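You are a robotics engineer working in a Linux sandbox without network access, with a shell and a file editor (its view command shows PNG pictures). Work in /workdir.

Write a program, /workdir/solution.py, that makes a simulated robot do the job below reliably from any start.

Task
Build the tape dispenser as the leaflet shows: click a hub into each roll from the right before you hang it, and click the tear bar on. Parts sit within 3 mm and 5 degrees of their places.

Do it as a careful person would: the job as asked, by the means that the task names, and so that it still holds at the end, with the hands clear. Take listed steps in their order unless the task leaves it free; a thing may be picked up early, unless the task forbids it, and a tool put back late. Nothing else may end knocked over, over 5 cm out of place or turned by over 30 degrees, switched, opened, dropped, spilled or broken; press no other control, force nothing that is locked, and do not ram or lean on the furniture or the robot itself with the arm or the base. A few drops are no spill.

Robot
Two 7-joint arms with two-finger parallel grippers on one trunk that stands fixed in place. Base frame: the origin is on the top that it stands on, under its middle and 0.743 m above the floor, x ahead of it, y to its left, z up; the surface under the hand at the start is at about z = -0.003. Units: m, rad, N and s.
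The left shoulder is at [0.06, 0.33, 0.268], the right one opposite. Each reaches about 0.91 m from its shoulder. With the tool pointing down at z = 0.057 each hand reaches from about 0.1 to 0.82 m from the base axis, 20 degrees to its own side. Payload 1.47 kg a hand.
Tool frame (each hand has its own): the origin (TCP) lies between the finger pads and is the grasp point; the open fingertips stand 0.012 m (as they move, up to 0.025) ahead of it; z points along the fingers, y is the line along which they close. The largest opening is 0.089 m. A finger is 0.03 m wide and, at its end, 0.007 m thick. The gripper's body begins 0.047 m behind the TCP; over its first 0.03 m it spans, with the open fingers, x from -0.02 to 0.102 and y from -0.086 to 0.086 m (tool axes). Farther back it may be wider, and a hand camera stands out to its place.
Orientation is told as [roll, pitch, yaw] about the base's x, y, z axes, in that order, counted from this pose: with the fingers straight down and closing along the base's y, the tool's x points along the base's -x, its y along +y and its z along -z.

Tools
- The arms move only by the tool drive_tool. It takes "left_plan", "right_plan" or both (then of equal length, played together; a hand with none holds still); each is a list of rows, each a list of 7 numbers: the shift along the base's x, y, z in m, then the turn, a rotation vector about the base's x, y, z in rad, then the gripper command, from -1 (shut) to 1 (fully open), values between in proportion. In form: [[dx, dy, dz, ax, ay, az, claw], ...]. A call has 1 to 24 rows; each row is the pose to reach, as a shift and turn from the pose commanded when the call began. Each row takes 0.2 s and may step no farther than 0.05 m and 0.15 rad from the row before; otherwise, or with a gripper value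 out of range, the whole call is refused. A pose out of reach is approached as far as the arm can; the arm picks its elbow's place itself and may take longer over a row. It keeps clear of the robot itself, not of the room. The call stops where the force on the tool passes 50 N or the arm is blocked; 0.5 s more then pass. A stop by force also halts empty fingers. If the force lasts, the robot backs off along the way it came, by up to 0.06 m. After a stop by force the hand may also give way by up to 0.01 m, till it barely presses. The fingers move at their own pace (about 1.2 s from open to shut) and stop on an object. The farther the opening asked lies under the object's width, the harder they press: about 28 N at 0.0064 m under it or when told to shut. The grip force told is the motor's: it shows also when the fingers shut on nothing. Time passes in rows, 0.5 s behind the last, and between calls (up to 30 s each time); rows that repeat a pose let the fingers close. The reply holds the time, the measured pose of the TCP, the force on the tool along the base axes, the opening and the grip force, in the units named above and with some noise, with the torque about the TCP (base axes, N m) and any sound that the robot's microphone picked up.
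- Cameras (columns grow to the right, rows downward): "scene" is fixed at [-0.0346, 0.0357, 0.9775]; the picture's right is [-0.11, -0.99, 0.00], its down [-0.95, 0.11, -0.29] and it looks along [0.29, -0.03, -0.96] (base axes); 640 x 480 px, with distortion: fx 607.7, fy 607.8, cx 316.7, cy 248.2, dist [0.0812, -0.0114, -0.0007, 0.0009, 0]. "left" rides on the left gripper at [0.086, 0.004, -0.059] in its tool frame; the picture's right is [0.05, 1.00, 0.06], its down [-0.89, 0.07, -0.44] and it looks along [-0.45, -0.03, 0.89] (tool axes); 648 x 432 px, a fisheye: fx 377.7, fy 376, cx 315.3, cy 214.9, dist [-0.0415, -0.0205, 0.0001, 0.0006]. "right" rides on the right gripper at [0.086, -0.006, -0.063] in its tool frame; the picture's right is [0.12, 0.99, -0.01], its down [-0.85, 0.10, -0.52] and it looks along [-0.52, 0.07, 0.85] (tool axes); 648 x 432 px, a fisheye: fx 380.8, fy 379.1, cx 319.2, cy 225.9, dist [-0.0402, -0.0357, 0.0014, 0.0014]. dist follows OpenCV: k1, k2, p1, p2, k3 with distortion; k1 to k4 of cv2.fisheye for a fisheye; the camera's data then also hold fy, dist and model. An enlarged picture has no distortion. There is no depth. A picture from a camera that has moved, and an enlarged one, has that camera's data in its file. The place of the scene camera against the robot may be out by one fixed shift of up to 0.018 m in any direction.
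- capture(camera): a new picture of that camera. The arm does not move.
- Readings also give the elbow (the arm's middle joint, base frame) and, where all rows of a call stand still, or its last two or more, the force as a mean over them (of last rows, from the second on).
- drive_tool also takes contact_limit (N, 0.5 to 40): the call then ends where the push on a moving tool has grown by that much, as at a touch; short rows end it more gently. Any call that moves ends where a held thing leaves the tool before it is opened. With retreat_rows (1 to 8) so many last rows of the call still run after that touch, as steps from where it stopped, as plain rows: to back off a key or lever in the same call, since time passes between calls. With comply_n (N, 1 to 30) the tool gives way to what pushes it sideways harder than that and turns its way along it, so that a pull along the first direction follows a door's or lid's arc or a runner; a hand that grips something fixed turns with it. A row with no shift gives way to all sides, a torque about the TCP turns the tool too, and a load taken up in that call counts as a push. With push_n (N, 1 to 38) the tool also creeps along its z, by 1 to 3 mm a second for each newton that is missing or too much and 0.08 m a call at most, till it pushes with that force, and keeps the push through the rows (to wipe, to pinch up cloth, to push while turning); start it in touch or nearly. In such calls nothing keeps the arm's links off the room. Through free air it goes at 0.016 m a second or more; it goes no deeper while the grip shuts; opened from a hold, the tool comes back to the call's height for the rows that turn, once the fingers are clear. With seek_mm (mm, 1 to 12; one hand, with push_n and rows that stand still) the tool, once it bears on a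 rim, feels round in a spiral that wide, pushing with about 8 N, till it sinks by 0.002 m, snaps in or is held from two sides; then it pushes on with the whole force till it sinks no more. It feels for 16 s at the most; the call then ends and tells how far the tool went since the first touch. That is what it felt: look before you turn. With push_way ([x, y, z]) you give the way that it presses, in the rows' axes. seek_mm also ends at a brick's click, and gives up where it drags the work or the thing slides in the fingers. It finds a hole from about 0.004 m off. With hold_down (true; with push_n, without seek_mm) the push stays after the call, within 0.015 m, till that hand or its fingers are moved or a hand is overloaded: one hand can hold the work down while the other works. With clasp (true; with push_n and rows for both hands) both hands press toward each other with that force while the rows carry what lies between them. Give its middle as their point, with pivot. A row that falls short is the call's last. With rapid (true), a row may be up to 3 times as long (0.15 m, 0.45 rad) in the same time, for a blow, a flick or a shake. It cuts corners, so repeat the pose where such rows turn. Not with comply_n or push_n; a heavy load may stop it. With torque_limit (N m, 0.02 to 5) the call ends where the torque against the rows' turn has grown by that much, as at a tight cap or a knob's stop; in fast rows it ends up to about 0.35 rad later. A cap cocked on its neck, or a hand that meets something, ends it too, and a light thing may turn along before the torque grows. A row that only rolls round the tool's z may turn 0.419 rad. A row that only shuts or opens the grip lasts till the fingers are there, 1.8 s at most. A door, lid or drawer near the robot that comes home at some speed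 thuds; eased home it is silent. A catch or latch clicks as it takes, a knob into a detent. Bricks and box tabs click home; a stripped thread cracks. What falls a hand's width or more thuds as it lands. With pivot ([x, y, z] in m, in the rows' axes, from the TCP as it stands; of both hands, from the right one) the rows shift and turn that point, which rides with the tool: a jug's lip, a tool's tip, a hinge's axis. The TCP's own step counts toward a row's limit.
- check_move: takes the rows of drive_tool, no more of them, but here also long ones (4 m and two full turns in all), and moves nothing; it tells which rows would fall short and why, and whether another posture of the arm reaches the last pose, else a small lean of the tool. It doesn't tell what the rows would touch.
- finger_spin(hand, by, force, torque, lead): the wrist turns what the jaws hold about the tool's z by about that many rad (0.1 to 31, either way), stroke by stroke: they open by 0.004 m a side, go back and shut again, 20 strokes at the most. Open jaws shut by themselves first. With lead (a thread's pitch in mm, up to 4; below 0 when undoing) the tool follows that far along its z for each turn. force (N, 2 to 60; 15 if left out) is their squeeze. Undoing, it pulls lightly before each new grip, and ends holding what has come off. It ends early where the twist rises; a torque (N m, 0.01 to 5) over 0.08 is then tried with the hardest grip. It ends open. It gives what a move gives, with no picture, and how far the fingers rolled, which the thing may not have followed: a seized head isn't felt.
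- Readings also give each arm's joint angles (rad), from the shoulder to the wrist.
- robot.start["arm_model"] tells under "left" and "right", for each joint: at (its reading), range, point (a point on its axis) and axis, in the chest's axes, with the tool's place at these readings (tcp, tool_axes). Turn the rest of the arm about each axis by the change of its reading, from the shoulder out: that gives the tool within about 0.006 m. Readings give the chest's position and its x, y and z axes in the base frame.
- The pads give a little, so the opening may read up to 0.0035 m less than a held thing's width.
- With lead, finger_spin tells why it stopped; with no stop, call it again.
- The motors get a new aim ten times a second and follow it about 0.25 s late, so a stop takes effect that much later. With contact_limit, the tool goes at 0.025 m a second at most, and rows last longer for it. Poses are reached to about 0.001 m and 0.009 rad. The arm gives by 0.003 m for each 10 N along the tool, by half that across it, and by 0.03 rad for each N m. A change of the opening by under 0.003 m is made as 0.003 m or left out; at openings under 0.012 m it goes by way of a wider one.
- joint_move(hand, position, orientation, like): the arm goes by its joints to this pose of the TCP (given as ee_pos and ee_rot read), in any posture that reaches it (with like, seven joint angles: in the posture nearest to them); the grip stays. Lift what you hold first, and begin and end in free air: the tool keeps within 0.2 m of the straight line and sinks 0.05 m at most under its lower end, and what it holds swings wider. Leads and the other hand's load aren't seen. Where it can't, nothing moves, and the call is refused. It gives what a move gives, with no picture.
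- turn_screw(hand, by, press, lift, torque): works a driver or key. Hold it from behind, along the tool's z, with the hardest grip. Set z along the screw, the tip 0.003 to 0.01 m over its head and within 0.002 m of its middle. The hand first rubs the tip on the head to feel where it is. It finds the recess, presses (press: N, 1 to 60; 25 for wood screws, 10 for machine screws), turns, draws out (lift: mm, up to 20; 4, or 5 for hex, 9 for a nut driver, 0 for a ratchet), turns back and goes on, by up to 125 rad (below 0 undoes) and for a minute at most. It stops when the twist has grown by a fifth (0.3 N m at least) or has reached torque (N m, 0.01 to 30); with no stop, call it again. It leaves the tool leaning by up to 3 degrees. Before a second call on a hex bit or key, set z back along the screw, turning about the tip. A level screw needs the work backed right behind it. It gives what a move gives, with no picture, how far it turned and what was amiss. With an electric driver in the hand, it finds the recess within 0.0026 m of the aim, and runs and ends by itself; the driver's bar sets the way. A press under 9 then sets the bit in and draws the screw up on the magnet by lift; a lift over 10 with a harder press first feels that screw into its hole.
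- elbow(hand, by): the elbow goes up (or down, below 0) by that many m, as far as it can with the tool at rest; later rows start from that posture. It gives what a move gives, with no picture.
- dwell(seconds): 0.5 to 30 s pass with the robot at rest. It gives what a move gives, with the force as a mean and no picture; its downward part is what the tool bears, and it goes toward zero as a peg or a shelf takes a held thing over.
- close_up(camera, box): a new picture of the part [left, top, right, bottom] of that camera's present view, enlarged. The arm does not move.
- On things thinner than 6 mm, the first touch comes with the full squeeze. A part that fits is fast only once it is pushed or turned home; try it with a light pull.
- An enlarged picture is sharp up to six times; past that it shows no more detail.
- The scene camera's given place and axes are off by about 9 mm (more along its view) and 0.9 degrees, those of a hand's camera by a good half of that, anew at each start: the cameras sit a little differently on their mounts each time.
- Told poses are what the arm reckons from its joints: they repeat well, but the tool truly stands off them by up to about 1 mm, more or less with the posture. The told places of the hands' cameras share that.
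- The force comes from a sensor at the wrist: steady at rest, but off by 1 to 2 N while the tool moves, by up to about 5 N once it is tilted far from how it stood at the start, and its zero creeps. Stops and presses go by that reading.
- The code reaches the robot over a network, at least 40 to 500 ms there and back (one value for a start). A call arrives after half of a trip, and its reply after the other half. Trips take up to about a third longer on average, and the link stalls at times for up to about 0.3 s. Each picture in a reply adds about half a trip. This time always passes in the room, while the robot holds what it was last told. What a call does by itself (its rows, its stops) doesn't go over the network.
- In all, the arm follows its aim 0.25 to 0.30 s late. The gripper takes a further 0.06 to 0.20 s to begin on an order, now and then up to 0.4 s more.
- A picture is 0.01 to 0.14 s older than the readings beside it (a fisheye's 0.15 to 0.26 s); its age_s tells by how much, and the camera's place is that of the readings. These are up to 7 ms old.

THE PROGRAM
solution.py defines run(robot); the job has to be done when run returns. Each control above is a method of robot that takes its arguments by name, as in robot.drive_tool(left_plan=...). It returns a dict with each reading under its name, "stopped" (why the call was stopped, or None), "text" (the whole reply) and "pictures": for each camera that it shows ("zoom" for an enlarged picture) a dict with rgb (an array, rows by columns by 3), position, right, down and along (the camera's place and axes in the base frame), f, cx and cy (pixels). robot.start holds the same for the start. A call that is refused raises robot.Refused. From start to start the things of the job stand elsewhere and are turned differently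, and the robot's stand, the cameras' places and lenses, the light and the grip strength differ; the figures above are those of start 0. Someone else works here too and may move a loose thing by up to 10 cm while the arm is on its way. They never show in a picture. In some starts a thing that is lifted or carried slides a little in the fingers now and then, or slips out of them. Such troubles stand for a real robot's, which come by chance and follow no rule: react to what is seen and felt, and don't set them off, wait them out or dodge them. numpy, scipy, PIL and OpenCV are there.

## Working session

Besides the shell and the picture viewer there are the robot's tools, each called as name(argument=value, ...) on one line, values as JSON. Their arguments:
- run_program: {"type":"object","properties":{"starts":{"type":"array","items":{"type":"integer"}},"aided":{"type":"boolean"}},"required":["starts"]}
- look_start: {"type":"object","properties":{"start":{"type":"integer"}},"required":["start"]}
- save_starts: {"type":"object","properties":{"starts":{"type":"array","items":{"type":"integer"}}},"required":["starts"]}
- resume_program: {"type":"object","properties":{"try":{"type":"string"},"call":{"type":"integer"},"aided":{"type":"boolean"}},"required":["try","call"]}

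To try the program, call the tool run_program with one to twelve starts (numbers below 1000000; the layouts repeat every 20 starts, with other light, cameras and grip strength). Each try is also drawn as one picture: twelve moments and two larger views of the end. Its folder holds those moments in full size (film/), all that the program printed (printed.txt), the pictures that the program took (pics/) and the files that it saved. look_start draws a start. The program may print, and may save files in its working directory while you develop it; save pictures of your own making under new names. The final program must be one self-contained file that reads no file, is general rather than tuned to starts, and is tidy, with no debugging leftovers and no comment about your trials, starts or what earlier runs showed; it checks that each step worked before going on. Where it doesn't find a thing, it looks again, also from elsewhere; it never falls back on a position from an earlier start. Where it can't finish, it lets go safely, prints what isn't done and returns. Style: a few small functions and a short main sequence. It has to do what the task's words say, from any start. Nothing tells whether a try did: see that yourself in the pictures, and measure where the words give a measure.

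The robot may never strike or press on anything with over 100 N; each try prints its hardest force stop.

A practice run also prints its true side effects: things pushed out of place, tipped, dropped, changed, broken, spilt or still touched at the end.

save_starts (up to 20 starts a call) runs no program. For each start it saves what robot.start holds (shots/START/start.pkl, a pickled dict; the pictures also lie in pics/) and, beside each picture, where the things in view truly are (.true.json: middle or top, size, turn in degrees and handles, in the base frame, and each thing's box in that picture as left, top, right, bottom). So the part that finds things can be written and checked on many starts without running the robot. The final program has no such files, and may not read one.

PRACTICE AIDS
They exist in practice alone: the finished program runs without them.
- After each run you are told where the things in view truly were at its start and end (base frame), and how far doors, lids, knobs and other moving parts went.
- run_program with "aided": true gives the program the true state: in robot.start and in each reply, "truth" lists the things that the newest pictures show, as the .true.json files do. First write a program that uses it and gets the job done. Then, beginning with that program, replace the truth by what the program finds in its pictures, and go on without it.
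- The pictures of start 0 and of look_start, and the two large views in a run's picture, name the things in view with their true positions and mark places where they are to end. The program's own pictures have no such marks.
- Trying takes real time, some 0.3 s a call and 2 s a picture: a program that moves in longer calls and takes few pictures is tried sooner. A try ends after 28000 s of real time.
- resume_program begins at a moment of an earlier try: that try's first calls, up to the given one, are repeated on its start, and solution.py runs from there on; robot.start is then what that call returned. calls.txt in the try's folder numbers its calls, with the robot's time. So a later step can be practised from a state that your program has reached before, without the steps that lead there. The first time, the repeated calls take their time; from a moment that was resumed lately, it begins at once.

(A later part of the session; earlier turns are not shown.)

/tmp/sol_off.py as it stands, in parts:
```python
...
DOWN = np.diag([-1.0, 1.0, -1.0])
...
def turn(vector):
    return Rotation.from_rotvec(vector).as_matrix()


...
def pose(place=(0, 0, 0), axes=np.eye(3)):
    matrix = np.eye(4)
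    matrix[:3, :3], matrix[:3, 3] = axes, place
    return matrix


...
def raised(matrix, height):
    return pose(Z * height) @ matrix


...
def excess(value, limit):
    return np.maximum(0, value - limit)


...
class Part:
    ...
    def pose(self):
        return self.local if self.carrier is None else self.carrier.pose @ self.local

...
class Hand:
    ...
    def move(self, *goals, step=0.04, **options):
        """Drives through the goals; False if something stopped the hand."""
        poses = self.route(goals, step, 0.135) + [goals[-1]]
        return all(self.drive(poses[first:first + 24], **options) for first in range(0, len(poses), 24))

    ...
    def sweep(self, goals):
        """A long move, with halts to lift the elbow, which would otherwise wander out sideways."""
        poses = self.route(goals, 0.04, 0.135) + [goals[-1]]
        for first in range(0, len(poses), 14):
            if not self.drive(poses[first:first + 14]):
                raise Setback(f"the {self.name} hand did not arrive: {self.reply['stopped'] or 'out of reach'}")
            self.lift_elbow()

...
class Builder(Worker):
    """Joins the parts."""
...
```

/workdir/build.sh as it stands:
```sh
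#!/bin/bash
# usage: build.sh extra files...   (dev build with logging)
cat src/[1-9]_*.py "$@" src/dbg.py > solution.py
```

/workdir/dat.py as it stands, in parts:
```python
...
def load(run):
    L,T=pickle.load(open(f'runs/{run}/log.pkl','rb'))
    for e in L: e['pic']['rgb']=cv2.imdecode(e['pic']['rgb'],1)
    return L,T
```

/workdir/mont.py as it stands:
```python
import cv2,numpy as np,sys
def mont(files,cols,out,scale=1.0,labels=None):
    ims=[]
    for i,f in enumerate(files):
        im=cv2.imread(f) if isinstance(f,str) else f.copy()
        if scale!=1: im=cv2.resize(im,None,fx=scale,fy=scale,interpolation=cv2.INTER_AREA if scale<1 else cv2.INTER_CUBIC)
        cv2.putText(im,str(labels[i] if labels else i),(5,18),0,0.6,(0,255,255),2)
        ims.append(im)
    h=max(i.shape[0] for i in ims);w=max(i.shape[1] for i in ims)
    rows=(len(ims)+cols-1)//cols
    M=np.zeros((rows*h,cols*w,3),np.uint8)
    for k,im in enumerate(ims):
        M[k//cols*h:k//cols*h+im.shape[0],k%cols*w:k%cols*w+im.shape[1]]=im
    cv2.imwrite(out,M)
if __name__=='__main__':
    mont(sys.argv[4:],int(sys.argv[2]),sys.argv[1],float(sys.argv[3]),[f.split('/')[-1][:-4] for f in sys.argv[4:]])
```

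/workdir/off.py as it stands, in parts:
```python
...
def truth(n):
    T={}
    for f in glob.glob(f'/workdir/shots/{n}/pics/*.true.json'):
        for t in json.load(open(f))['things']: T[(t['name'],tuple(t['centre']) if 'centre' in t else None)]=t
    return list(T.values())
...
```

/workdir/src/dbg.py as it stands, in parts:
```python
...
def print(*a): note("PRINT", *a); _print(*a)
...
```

View /workdir/runs/021_start9/film.png

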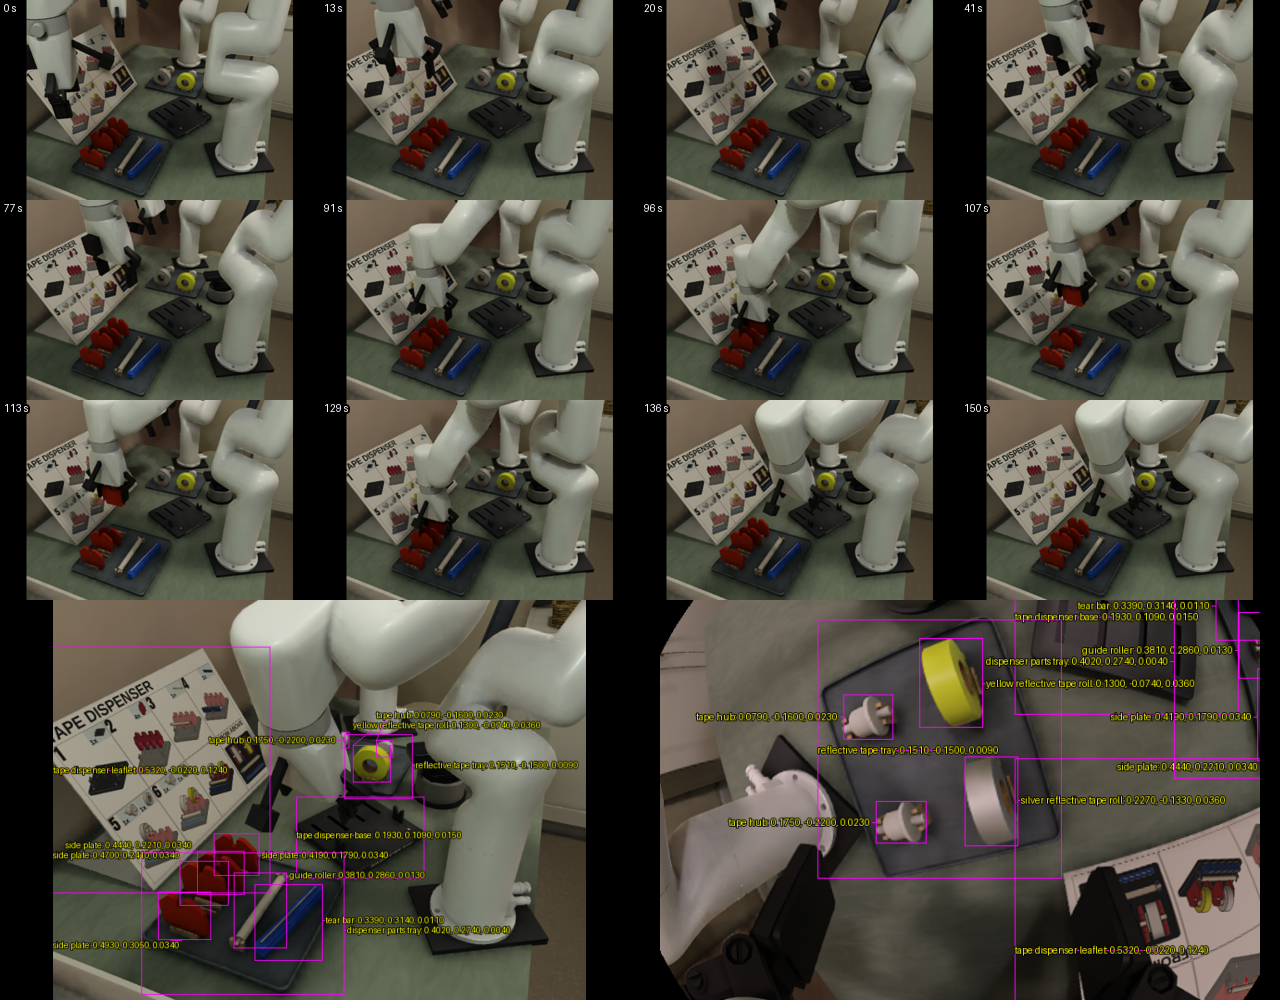

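View /workdir/shots/9/pics/000_scene.png

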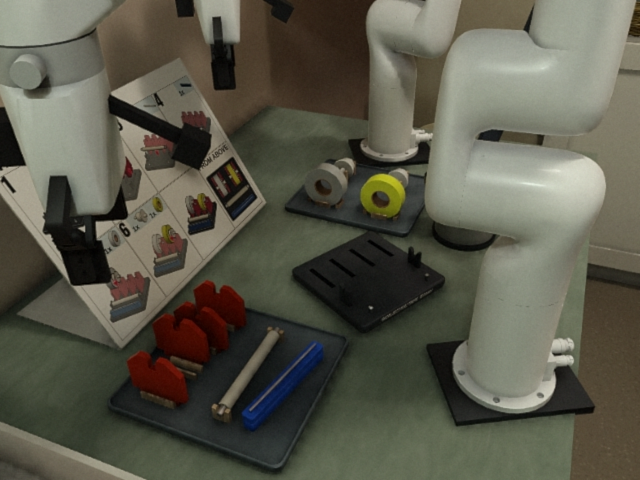

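```bash
cd /workdir; python - <<'E'
from mont import mont
mont([f'shots/{n}/pics/000_scene.png' for n in range(20)],5,'v/a.png',0.55)
E
```

```text
(no output)
```

View /workdir/v/a.png

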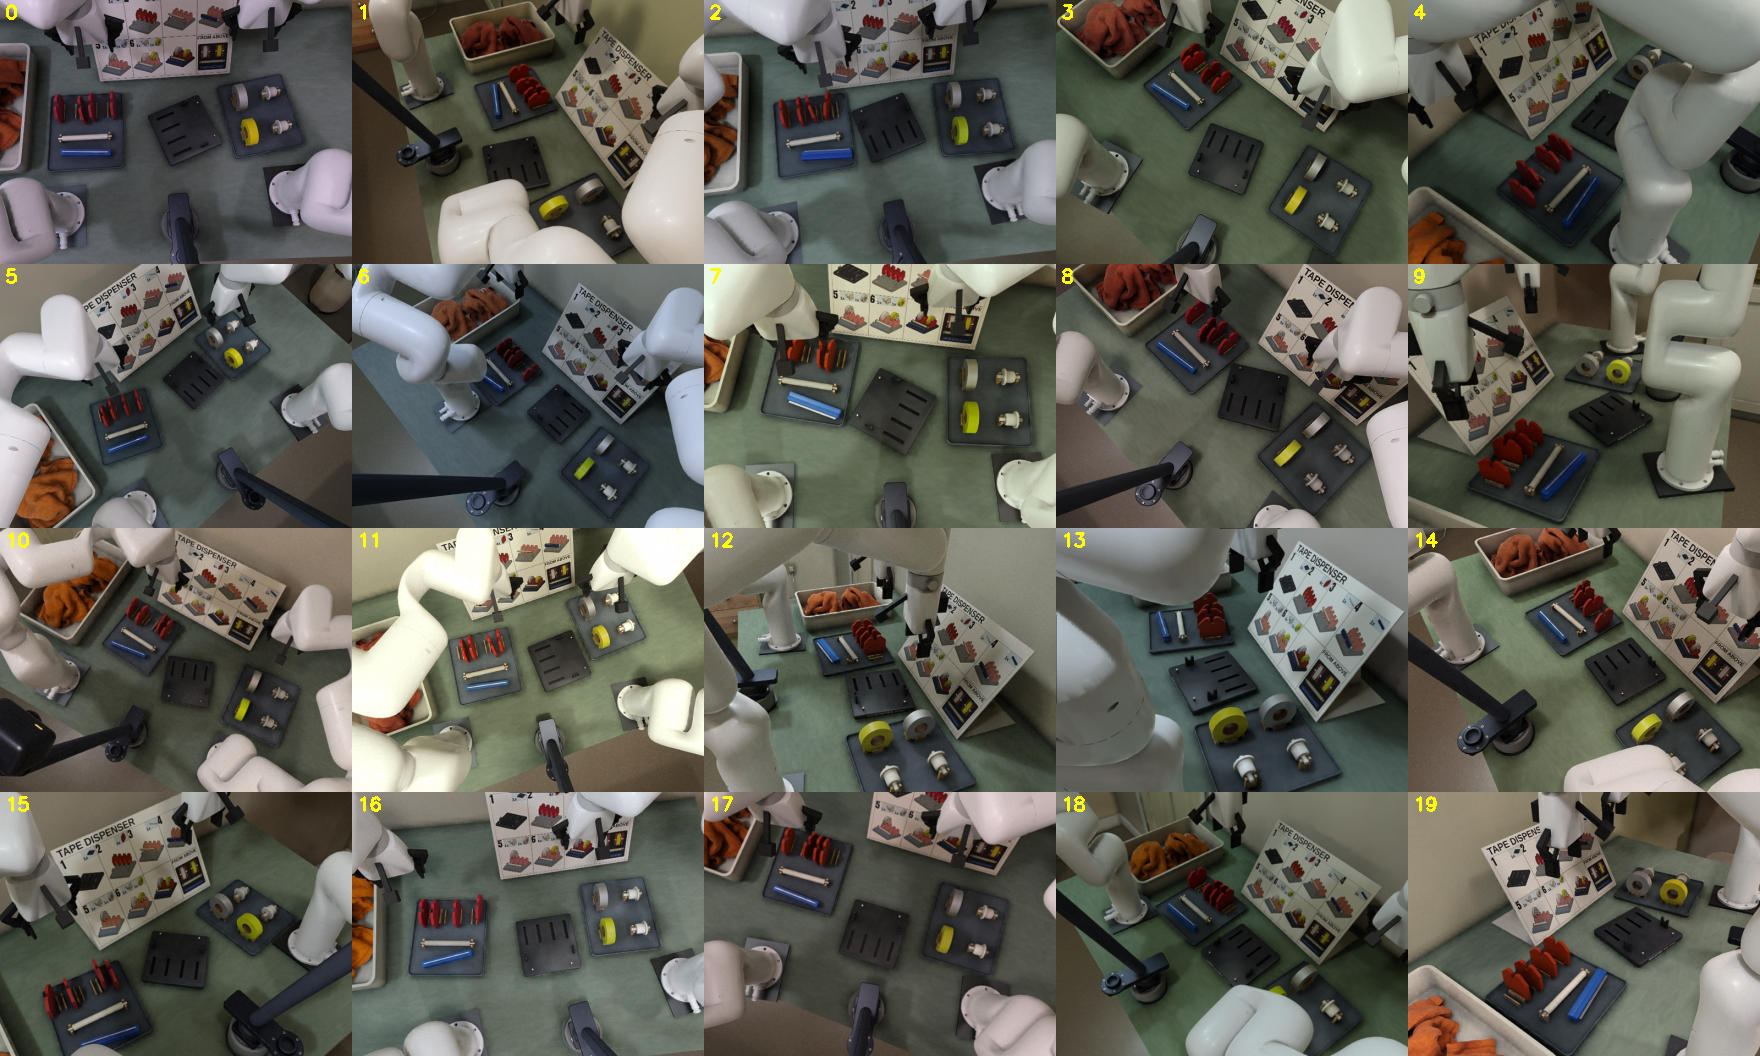

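```bash
cd /workdir; cat > t1.py <<'E'
from off import *
for n in range(20):
    T=truth(n); d={t['name']:t for t in T}
    lf=[t for t in T if 'leaflet' in t['name']][0]; ba=[t for t in T if 'base' in t['name']][0]
    if n==0: print(lf)
    others=[ (t['name'],t.get('centre') or t.get('top') or t.get('middle'),t.get('size')) for t in T if not any(k in t['name'] for k in ('tape','side plate','guide','tear','tray','wash','cloth','rag','basin','tub'))]
    print(n,lf.get('yaw',lf.get('turn')),others)
E
python t1.py | cut -c1-400; cat src/t_reach.py | head -30
```

```text
{'name': 'tape dispenser leaflet', 'centre': [0.561, -0.001, 0.13], 'size': [0.42, 0.193, 0.265], 'yaw': -91.0, 'tilt': 0, 'foot_top_z': [-0.003, 0.262], 'box': [-75, 142, 365, 537]}
0 -91.0 [('small orange t-shirt', [0.478, 0.537, 0.032], None)]
1 -93.0 []
2 -93.0 []
3 -104.0 []
4 -80.0 [('small orange t-shirt', [0.334, 0.682, 0.029], None)]
5 -79.0 [('small orange t-shirt', [0.423, 0.557, 0.029], None)]
6 -88.0 [('small orange t-shirt', [0.399, 0.658, 0.032], None)]
7 -100.0 []
8 -96.0 []
9 -121.0 [('small orange t-shirt', [0.545, 0.588, 0.027], None), ('small orange t-shirt', [0.687, 0.489, 0.026], None)]
10 -94.0 [('small orange t-shirt', [0.479, 0.456, 0.028], None)]
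11 -83.0 []
12 -81.0 []
13 -102.0 []
14 -100.0 [('small orange t-shirt', [0.589, 0.478, 0.031], None)]
15 -94.0 [('small orange t-shirt', [0.47, 0.529, 0.027], None)]
16 -97.0 [('small orange t-shirt', [0.569, 0.579, 0.031], None)]
17 -98.0 [('small orange t-shirt', [0.421, 0.569, 0.027], None)]
18 -86.0 []
19 -103.0 []
def run(robot):
    import re
    b = Builder(robot); out = []
    def T(h, r, bearing, z, yaw, lean, about=None):
        d = np.array([np.cos(bearing), np.sin(bearing), 0]); s = (about or h).shoulder
        return pose(s * (1, 1, 0) + d * r + Z * z, turn(np.cross(Z, d) * lean) @ turn(Z * yaw) @ DOWN)
    def probe(h, tag, poses):
        text = robot.check_move(**h.plan(poses))["text"]
        m = re.search(r"\(row (\d+): ([^;]*);", text)
        out.append((h.name, tag, poses, int(m[1]) if m else None, m[2] if m else "", h.mate.pose, h.mate.read("elbow")))
    for h in b.hands:
        h.sweep([raised(h.aim, 0.03)]); h.sweep([T(h, 0.33, h.side * 0.25, 0.3, h.side * 0.9, 0)])
    for h in b.hands:
        bearing = -h.side * 0.2
        for q7 in (-2.3, -1.5, -0.7, 0, 0.7, 1.5, 2.3):
            yaw = bearing + h.side * (pi + q7)
            h.sweep([T(h, 0.3, bearing, 0.2, yaw, 0)])
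            for z in (0.04, 0.15):
                for lean in (0, 0.25, 0.5):
                    probe(h, ("own", q7, z, lean), [T(h, r, bearing, z, yaw, lean) for r in np.arange(0.3, 0.075, -0.01)])
        for q7 in (2.6, 1.3, 0, -1.3, -2.6):
            yaw = -h.side * 1.1 + h.side * (pi + q7)
            h.sweep([T(h, 0.36, h.side * 0.9, 0.2, yaw, 0, h.mate)])
            for z in (0.04, 0.16):
                for bearing in (1.2, 0.7, 0.3):
                    probe(h, ("cross", q7, z, bearing), [T(h, 0.33, h.side * 1.0, z, yaw, 0, h.mate)] + [T(h, r, h.side * bearing, z, yaw, 0, h.mate) for r in np.arange(0.28, 0.075, -0.01)])
        h.sweep([T(h, 0.33, h.side * 0.25, 0.3, h.side * 0.9, 0)])
    pickle.dump(out, open("reach.pkl", "wb"))
```

```bash
cd /workdir; cat > src/t_look.py <<'E'
def run(robot):
    b = Builder(robot); h = b.left
    b.right.sweep([pose((0.36, -0.2, 0.22), DOWN)])
    h.sweep([pose((0.33, 0.2, 0.35), turn(Z * pi / 2) @ DOWN)])
    for tilt, yaw in ((1.1, 0), (1.3, -0.4)):
        h.move(pose((0.33, 0.14, 0.36), turn(Z * yaw) @ turn(X * -tilt) @ turn(Z * pi / 2) @ DOWN @ turn(Z * pi * 0.99)) if 0 else pose((0.33, 0.14, 0.36), turn(Z * yaw) @ turn(X * -(tilt+0.6)) @ turn(Z * pi / 2) @ DOWN))
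        r = robot.capture(camera="left")
        for t in r.get("truth", []):
            if not any(k in t['name'] for k in ('tape', 'side plate', 'guide', 'tear', 'tray', 'shirt')): print(t)
E
./build.sh src/t_look.py
```

```text
(no output)
```

run_program(starts=[9,29], aided=true)

```text
start 9: the program ran to its end; ended at 2 s after 1 calls; force stops 0; side effects: none; picture: runs/022_start9/film.png
truly, at the start (base frame, m): tape dispenser base middle [0.193, 0.109, 0.015], turned -149.0 degrees; side plate middle [0.493, 0.305, 0.034], turned 60.0 degrees; side plate middle [0.469, 0.241, 0.034], turned 61.0 degrees; side plate middle [0.444, 0.221, 0.034], turned 60.0 degrees; side plate middle [0.42, 0.179, 0.034], turned 60.0 degrees; guide roller middle [0.381, 0.286, 0.013], turned 150.0 degrees; silver reflective tape roll middle [0.227, -0.133, 0.036], turned -31.0 degrees; yellow reflective tape roll middle [0.13, -0.074, 0.036], turned -31.0 degrees; tear bar middle [0.339, 0.314, 0.011], turned -133.0 degrees; tape hub middle [0.175, -0.22, 0.023], turned -31.0 degrees; tape hub middle [0.079, -0.16, 0.023], turned -31.0 degrees; tape dispenser leaflet middle [0.532, -0.022, 0.124], turned -121.0 degrees; dispenser parts tray middle [0.402, 0.274, 0.004], turned -120.0 degrees; small orange t-shirt middle [0.545, 0.588, 0.027], its own corners (two of the hem, then the upper outer ends) [[0.466, 0.616, -0.002], [0.534, 0.598, -0.003], [0.532, 0.475, -0.004], [0.532, 0.68, -0.004]], the middle of its top edge [0.598, 0.526, 0.0], 20% lying open; ironing tub middle [0.612, 0.535, 0.028], turned -120.0 degrees; small orange t-shirt middle [0.687, 0.489, 0.026], its own corners (two of the hem, then the upper outer ends) [[0.657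, 0.496, -0.003], [0.676, 0.476, -0.004], [0.701, 0.384, -0.004], [0.726, 0.583, -0.003]], the middle of its top edge [0.739, 0.493, -0.003], 21% lying open
truly, at the end (base frame, m): tape dispenser base middle [0.193, 0.109, 0.015], turned -149.0 degrees; side plate middle [0.493, 0.305, 0.034], turned 60.0 degrees; side plate middle [0.469, 0.241, 0.034], turned 61.0 degrees; side plate middle [0.444, 0.221, 0.034], turned 60.0 degrees; side plate middle [0.42, 0.179, 0.034], turned 60.0 degrees; guide roller middle [0.381, 0.286, 0.013], turned 150.0 degrees; silver reflective tape roll middle [0.227, -0.133, 0.036], turned -31.0 degrees; yellow reflective tape roll middle [0.13, -0.074, 0.036], turned -31.0 degrees; tear bar middle [0.339, 0.314, 0.011], turned -133.0 degrees; tape hub middle [0.175, -0.22, 0.023], turned -31.0 degrees; tape hub middle [0.079, -0.16, 0.023], turned -31.0 degrees; tape dispenser leaflet middle [0.532, -0.022, 0.124], turned -121.0 degrees; reflective tape tray middle [0.151, -0.15, 0.009], turned -121.0 degrees; dispenser parts tray middle [0.402, 0.274, 0.004], turned -120.0 degrees; small orange t-shirt middle [0.545, 0.588, 0.027], its own corners (two of the hem, then the upper outer ends) [[0.466, 0.616, -0.002], [0.534, 0.598, -0.003], [0.532, 0.475, -0.004], [0.532, 0.68, -0.004]], the middle of its top edge [0.598, 0.526, 0.0], 20% lying open; ironing tub middle [0.612, 0.535, 0.028], turned -120.0 degrees
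EXC Setback('the right hand did not arrive: stopped in row 5 (right hand): the arm was blocked (forearm on something outside); the commanded pose is now the measured one')
real 1 cpu 1

start 29: the program ran to its end; ended at 20 s after 8 calls; force stops 0; side effects: none; picture: runs/022_start29/film.png
truly, at the start (base frame, m): tape dispenser base middle [0.193, 0.109, 0.015], turned -149.0 degrees; side plate middle [0.493, 0.305, 0.034], turned 60.0 degrees; side plate middle [0.469, 0.241, 0.034], turned 61.0 degrees; side plate middle [0.444, 0.221, 0.034], turned 60.0 degrees; side plate middle [0.42, 0.179, 0.034], turned 60.0 degrees; guide roller middle [0.381, 0.286, 0.013], turned 150.0 degrees; silver reflective tape roll middle [0.227, -0.133, 0.036], turned -31.0 degrees; yellow reflective tape roll middle [0.13, -0.074, 0.036], turned -31.0 degrees; tear bar middle [0.339, 0.314, 0.011], turned -133.0 degrees; tape hub middle [0.175, -0.22, 0.023], turned -31.0 degrees; tape hub middle [0.079, -0.16, 0.023], turned -31.0 degrees; small orange t-shirt middle [0.545, 0.588, 0.027], its own corners (two of the hem, then the upper outer ends) [[0.466, 0.616, -0.002], [0.534, 0.598, -0.003], [0.532, 0.475, -0.004], [0.532, 0.68, -0.004]], the middle of its top edge [0.598, 0.526, 0.0], 20% lying open; tape dispenser leaflet middle [0.532, -0.022, 0.124], turned -121.0 degrees; ironing tub middle [0.612, 0.535, 0.028], turned -120.0 degrees; small orange t-shirt middle [0.687, 0.49, 0.026], its own corners (two of the hem, then the upper outer ends) [[0.657, 0.497, -0.003], [0.676, 0.476, -0.004], [0.701, 0.384, -0.004], [0.726, 0.583, -0.003]], the middle of its top edge [0.739, 0.493, -0.003], 21% lying open; dispenser parts tray middle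 [0.402, 0.274, 0.004], turned -120.0 degrees
truly, at the end (base frame, m): tape dispenser base middle [0.193, 0.109, 0.015], turned -149.0 degrees; side plate middle [0.493, 0.305, 0.034], turned 60.0 degrees; side plate middle [0.469, 0.241, 0.034], turned 61.0 degrees; side plate middle [0.444, 0.221, 0.034], turned 60.0 degrees; side plate middle [0.42, 0.179, 0.034], turned 60.0 degrees; guide roller middle [0.381, 0.286, 0.013], turned 150.0 degrees; silver reflective tape roll middle [0.227, -0.133, 0.036], turned -31.0 degrees; yellow reflective tape roll middle [0.13, -0.074, 0.036], turned -31.0 degrees; tear bar middle [0.339, 0.314, 0.011], turned -133.0 degrees; tape hub middle [0.175, -0.22, 0.023], turned -31.0 degrees; tape hub middle [0.079, -0.16, 0.023], turned -31.0 degrees; tape dispenser leaflet middle [0.532, -0.022, 0.124], turned -121.0 degrees; reflective tape tray middle [0.151, -0.15, 0.009], turned -121.0 degrees; dispenser parts tray middle [0.402, 0.274, 0.004], turned -120.0 degrees
real 15 cpu 1
```

```bash
cd /workdir; cut -c1-200 runs/022_start9/log.txt | grep "#"; cut -c1-200 runs/022_start29/log.txt| grep "#"; ls runs/022_start29/pics; python - <<'E'
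import pickle
s=pickle.load(open('shots/9/start.pkl','rb')); print({k:v for k,v in s.items() if k.startswith('right')})
from mont import mont
import glob
mont(sorted(glob.glob('runs/022_start29/pics/*left.png'))[-2:]+sorted(glob.glob('runs/022_start29/film/*'))[-1:]+sorted(glob.glob('runs/022_start9/film/*'))[-1:],2,'v/a.png',1)
E
```

```text
  #1 r 1.7 [361.9 -190.8 222.5] [0 0.003 0] F [-0.1, -0.1, 0.2] w 88.8 q [0.6, -0.5, -0.1, 2.5, -0.1, 1.1, -2.7]  the right forearm leant on something, up to 43 N stops so far: 1 stopped in row 5 (rig
  #1 r 2.4 [360.2 -199.8 219.7] [0.002 -0.002 -0.002] F [-0.1, 0.2, -0.1] w 88.8 q [0.4, -0.5, 0.0, 2.5, 0.0, 1.1, -2.7] 
  #2 l 6 [401.8 374.5 293] [0.002 0.004 -1.89] F [-0.4, -0.1, -0.6] w 88.8 q [-0.5, -0.5, 0.3, 2.3, 0.1, 1.3, 1.0] 
  #3 l 9.8 [353.5 258.3 331] [-0.003 -0.002 2.51] F [-0.3, -0.2, -0.1] w 88.8 q [0.0, -0.6, 0.2, 2.3, 0.1, 1.5, -0.5] 
  #4 l 12.2 [330 199.9 350.2] [-0.001 -0.003 1.57] F [-0.5, 0.0, 0.0] w 88.8 q [0.3, -0.6, 0.1, 2.2, 0.1, 1.5, -1.2] 
  #5 l 15.9 [330 139.8 360.2] [3.14 1.44 -1.57] F [0.3, 0.5, -0.8] w 88.8 q [0.7, -0.7, -0.8, 2.8, 1.3, 1.3, -2.2] 
  #7 l 19.4 [330.2 140.1 359.8] [3.13 1.24 -1.98] F [0.3, 0.0, -0.7] w 88.8 q [1.5, -0.2, -1.6, 2.5, 1.2, 2.0, -2.4] 
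000_left.json
000_left.png
000_right.json
000_right.png
000_scene.json
000_scene.png
008_left.json
008_left.png
011_left.json
011_left.png
{'right_ee_pos': [0.3863, -0.0642, 0.2864], 'right_ee_rot': [0.0, 0.0, -0.002], 'right_ft_force': [0.0, 0.0, 0.1], 'right_wrist_torque': [0.0, 0.0, 0.0], 'right_width': 0.0888, 'right_grasp_force': 0.0, 'right_joint angles': [0.648, -0.194, 0.033, 2.079, 0.005, 1.255, -2.461], 'right_elbow': [0.055, -0.3309, 0.566]}
```

View /workdir/v/a.png

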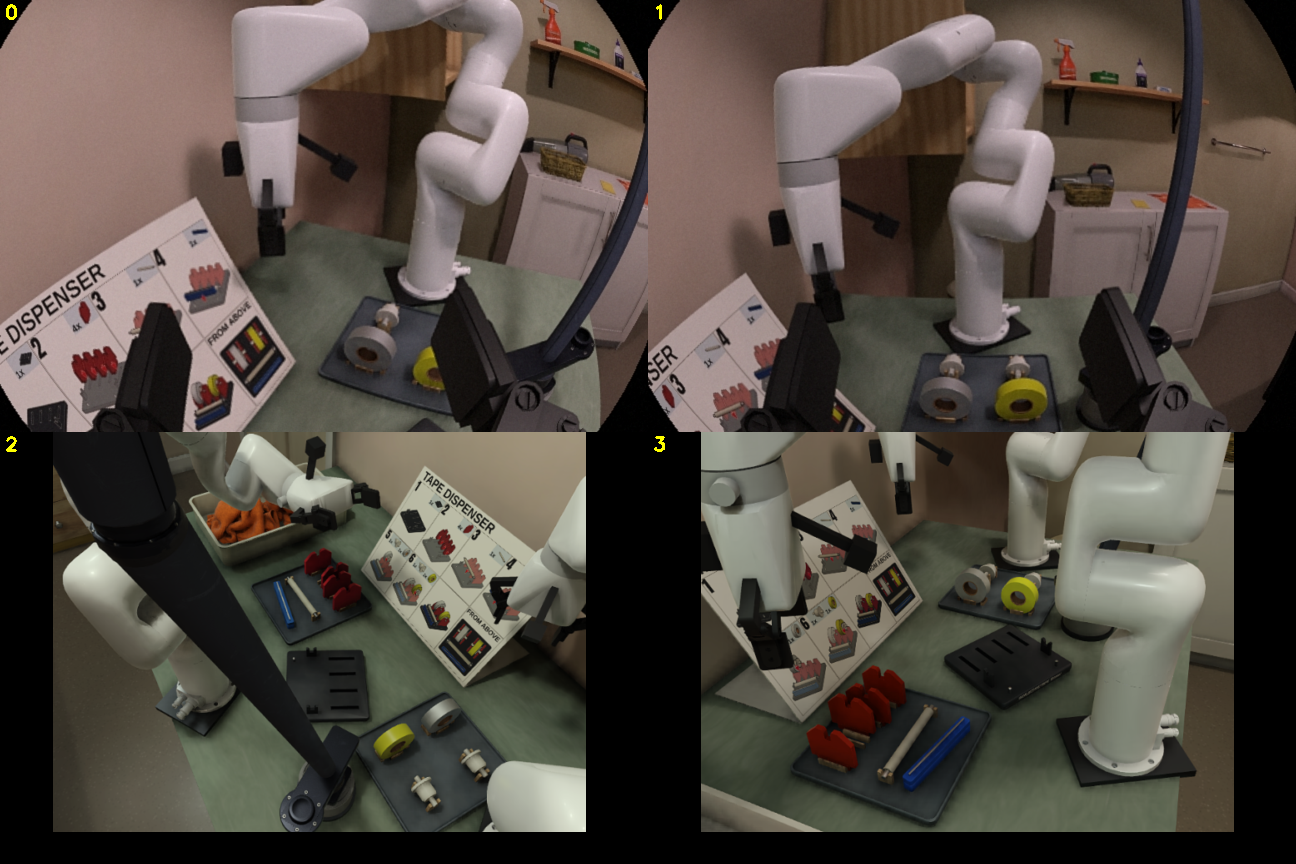

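```bash
cd /workdir; cat > src/t_look.py <<'E'
def run(robot):
    b = Builder(robot); h = b.left
    h.sweep([raised(h.aim, excess(0.3, h.aim[2, 3])), pose((0.33, 0.25, 0.3), turn(Z * pi / 2) @ DOWN)])
    b.right.sweep([raised(b.right.aim, excess(0.3, b.right.aim[2, 3])), pose((0.36, -0.04, 0.3), DOWN), pose((0.33, -0.04, 0.13), DOWN)])
    for place, tilt, yaw in (((0.36, 0.2, 0.2), 1.1, -0.2), ((0.38, 0.2, 0.55), 0.9, -0.2), ((0.22, 0.1, 0.55), 0.9, 0)):
        h.move(pose(place, turn(Z * yaw) @ turn(X * -(tilt+0.6)) @ turn(Z * pi / 2) @ DOWN))
        r = robot.capture(camera="left")
E
./build.sh src/t_look.py
```

```text
(no output)
```

run_program(starts=[29,3,18], aided=true)

```text
start 29: the program ran to its end; ended at 24 s after 10 calls; force stops 0; side effects: none; picture: runs/023_start29/film.png
truly, at the start (base frame, m): tape dispenser base middle [0.193, 0.109, 0.015], turned -149.0 degrees; side plate middle [0.493, 0.305, 0.034], turned 60.0 degrees; side plate middle [0.469, 0.241, 0.034], turned 61.0 degrees; side plate middle [0.444, 0.221, 0.034], turned 60.0 degrees; side plate middle [0.42, 0.179, 0.034], turned 60.0 degrees; guide roller middle [0.381, 0.286, 0.013], turned 150.0 degrees; silver reflective tape roll middle [0.227, -0.133, 0.036], turned -31.0 degrees; yellow reflective tape roll middle [0.13, -0.074, 0.036], turned -31.0 degrees; tear bar middle [0.339, 0.314, 0.011], turned -133.0 degrees; tape hub middle [0.175, -0.22, 0.023], turned -31.0 degrees; tape hub middle [0.079, -0.16, 0.023], turned -31.0 degrees; small orange t-shirt middle [0.545, 0.588, 0.027], its own corners (two of the hem, then the upper outer ends) [[0.466, 0.616, -0.002], [0.534, 0.598, -0.003], [0.532, 0.475, -0.004], [0.532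, 0.68, -0.004]], the middle of its top edge [0.598, 0.526, 0.0], 20% lying open; tape dispenser leaflet middle [0.532, -0.022, 0.124], turned -121.0 degrees; ironing tub middle [0.612, 0.535, 0.028], turned -120.0 degrees; small orange t-shirt middle [0.687, 0.49, 0.026], its own corners (two of the hem, then the upper outer ends) [[0.657, 0.497, -0.003], [0.676, 0.476, -0.004], [0.701, 0.384, -0.004], [0.726, 0.583, -0.003]], the middle of its top edge [0.739, 0.493, -0.003], 21% lying open; dispenser parts tray middle [0.402, 0.274, 0.004], turned -120.0 degrees
truly, at the end (base frame, m): tape dispenser base middle [0.193, 0.109, 0.015], turned -149.0 degrees; side plate middle [0.493, 0.305, 0.034], turned 60.0 degrees; side plate middle [0.469, 0.241, 0.034], turned 61.0 degrees; side plate middle [0.444, 0.221, 0.034], turned 60.0 degrees; side plate middle [0.42, 0.179, 0.034], turned 60.0 degrees; guide roller middle [0.381, 0.286, 0.013], turned 150.0 degrees; silver reflective tape roll middle [0.227, -0.133, 0.036], turned -31.0 degrees; yellow reflective tape roll middle [0.13, -0.074, 0.036], turned -31.0 degrees; tear bar middle [0.339, 0.314, 0.011], turned -133.0 degrees; tape hub middle [0.175, -0.22, 0.023], turned -31.0 degrees; tape hub middle [0.079, -0.16, 0.023], turned -31.0 degrees; tape dispenser leaflet middle [0.532, -0.022, 0.124], turned -121.0 degrees; reflective tape tray middle [0.151, -0.15, 0.009], turned -121.0 degrees; dispenser parts tray middle [0.402, 0.274, 0.004], turned -120.0 degrees
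real 19 cpu 1

start 3: the program ran to its end; ended at 18 s after 9 calls; force stops 0; side effects: none; picture: runs/023_start3/film.png
truly, at the start (base frame, m): tape dispenser base middle [0.252, 0.049, 0.015], turned -84.0 degrees; side plate middle [0.498, 0.304, 0.033], turned 71.0 degrees; side plate middle [0.479, 0.281, 0.033], turned 59.0 degrees; side plate middle [0.468, 0.215, 0.033], turned 71.0 degrees; side plate middle [0.453, 0.171, 0.033], turned 71.0 degrees; guide roller middle [0.395, 0.265, 0.013], turned 161.0 degrees; silver reflective tape roll middle [0.334, -0.187, 0.036], turned 173.0 degrees; yellow reflective tape roll middle [0.226, -0.174, 0.036], turned 172.0 degrees; tear bar middle [0.347, 0.292, 0.012], turned 83.0 degrees; tape hub middle [0.322, -0.285, 0.023], turned 173.0 degrees; tape hub middle [0.213, -0.271, 0.023], turned 173.0 degrees; dispenser parts tray middle [0.418, 0.257, 0.005], turned -109.0 degrees; tape dispenser leaflet middle [0.603, 0.008, 0.125], turned -104.0 degrees; reflective tape tray middle [0.273, -0.231, 0.009], turned -97.0 degrees
truly, at the end (base frame, m): tape dispenser base middle [0.252, 0.049, 0.015], turned -84.0 degrees; side plate middle [0.498, 0.304, 0.033], turned 71.0 degrees; side plate middle [0.479, 0.281, 0.033], turned 59.0 degrees; side plate middle [0.468, 0.215, 0.033], turned 71.0 degrees; side plate middle [0.453, 0.171, 0.033], turned 71.0 degrees; guide roller middle [0.395, 0.265, 0.013], turned 161.0 degrees; silver reflective tape roll middle [0.334, -0.187, 0.036], turned 173.0 degrees; yellow reflective tape roll middle [0.226, -0.174, 0.036], turned 172.0 degrees; tear bar middle [0.347, 0.292, 0.012], turned 83.0 degrees; tape hub middle [0.322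, -0.285, 0.023], turned 173.0 degrees; tape hub middle [0.213, -0.271, 0.023], turned 173.0 degrees; reflective tape tray middle [0.273, -0.231, 0.009], turned -97.0 degrees; tape dispenser leaflet middle [0.603, 0.008, 0.125], turned -104.0 degrees; dispenser parts tray middle [0.418, 0.257, 0.005], turned -109.0 degrees
real 15 cpu 1

start 18: the program ran to its end; ended at 20 s after 10 calls; force stops 0; side effects: none; picture: runs/023_start18/film.png
truly, at the start (base frame, m): tape dispenser base middle [0.304, -0.052, 0.018], turned -81.0 degrees; side plate middle [0.346, 0.326, 0.039], turned -83.0 degrees; side plate middle [0.362, 0.23, 0.039], turned 92.0 degrees; side plate middle [0.37, 0.196, 0.039], turned -80.0 degrees; side plate middle [0.378, 0.166, 0.039], turned 103.0 degrees; guide roller middle [0.269, 0.204, 0.016], turned -169.0 degrees; silver reflective tape roll middle [0.408, -0.241, 0.042], turned -177.0 degrees; yellow reflective tape roll middle [0.284, -0.248, 0.042], turned -177.0 degrees; tear bar middle [0.209, 0.195, 0.014], turned 103.0 degrees; tape hub middle [0.414, -0.354, 0.028], turned -177.0 degrees; tape hub middle [0.289, -0.361, 0.028], turned -177.0 degrees; reflective tape tray middle [0.348, -0.304, 0.012], turned -87.0 degrees; dispenser parts tray middle [0.296, 0.209, 0.006], turned -79.0 degrees; tape dispenser leaflet middle [0.585, 0.001, 0.125], turned -86.0 degrees
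truly, at the end (base frame, m): tape dispenser base middle [0.304, -0.052, 0.018], turned -81.0 degrees; side plate middle [0.346, 0.326, 0.039], turned -83.0 degrees; side plate middle [0.362, 0.23, 0.039], turned 92.0 degrees; side plate middle [0.37, 0.196, 0.039], turned -80.0 degrees; side plate middle [0.378, 0.166, 0.039], turned 103.0 degrees; guide roller middle [0.269, 0.204, 0.016], turned -169.0 degrees; silver reflective tape roll middle [0.408, -0.241, 0.042], turned -177.0 degrees; yellow reflective tape roll middle [0.284, -0.248, 0.042], turned -177.0 degrees; tear bar middle [0.209, 0.195, 0.014], turned 103.0 degrees; tape hub middle [0.414, -0.354, 0.028], turned -177.0 degrees; tape hub middle [0.289, -0.361, 0.028], turned -177.0 degrees; tape dispenser leaflet middle [0.585, 0.001, 0.125], turned -86.0 degrees; dispenser parts tray middle [0.296, 0.209, 0.006], turned -79.0 degrees; reflective tape tray middle [0.348, -0.304, 0.012], turned -87.0 degrees
real 16 cpu 1
```

```bash
cd /workdir; grep -c -i "leant" runs/023_start*/log.txt; python - <<'E'
from mont import mont
import glob
mont(sum([sorted(glob.glob(f'runs/023_start{n}/pics/*left.png'))[-3:] for n in (29,3,18)],[]),3,'v/a.png',1)
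E
```

```text
runs/023_start18/log.txt:0
runs/023_start29/log.txt:0
runs/023_start3/log.txt:0
```

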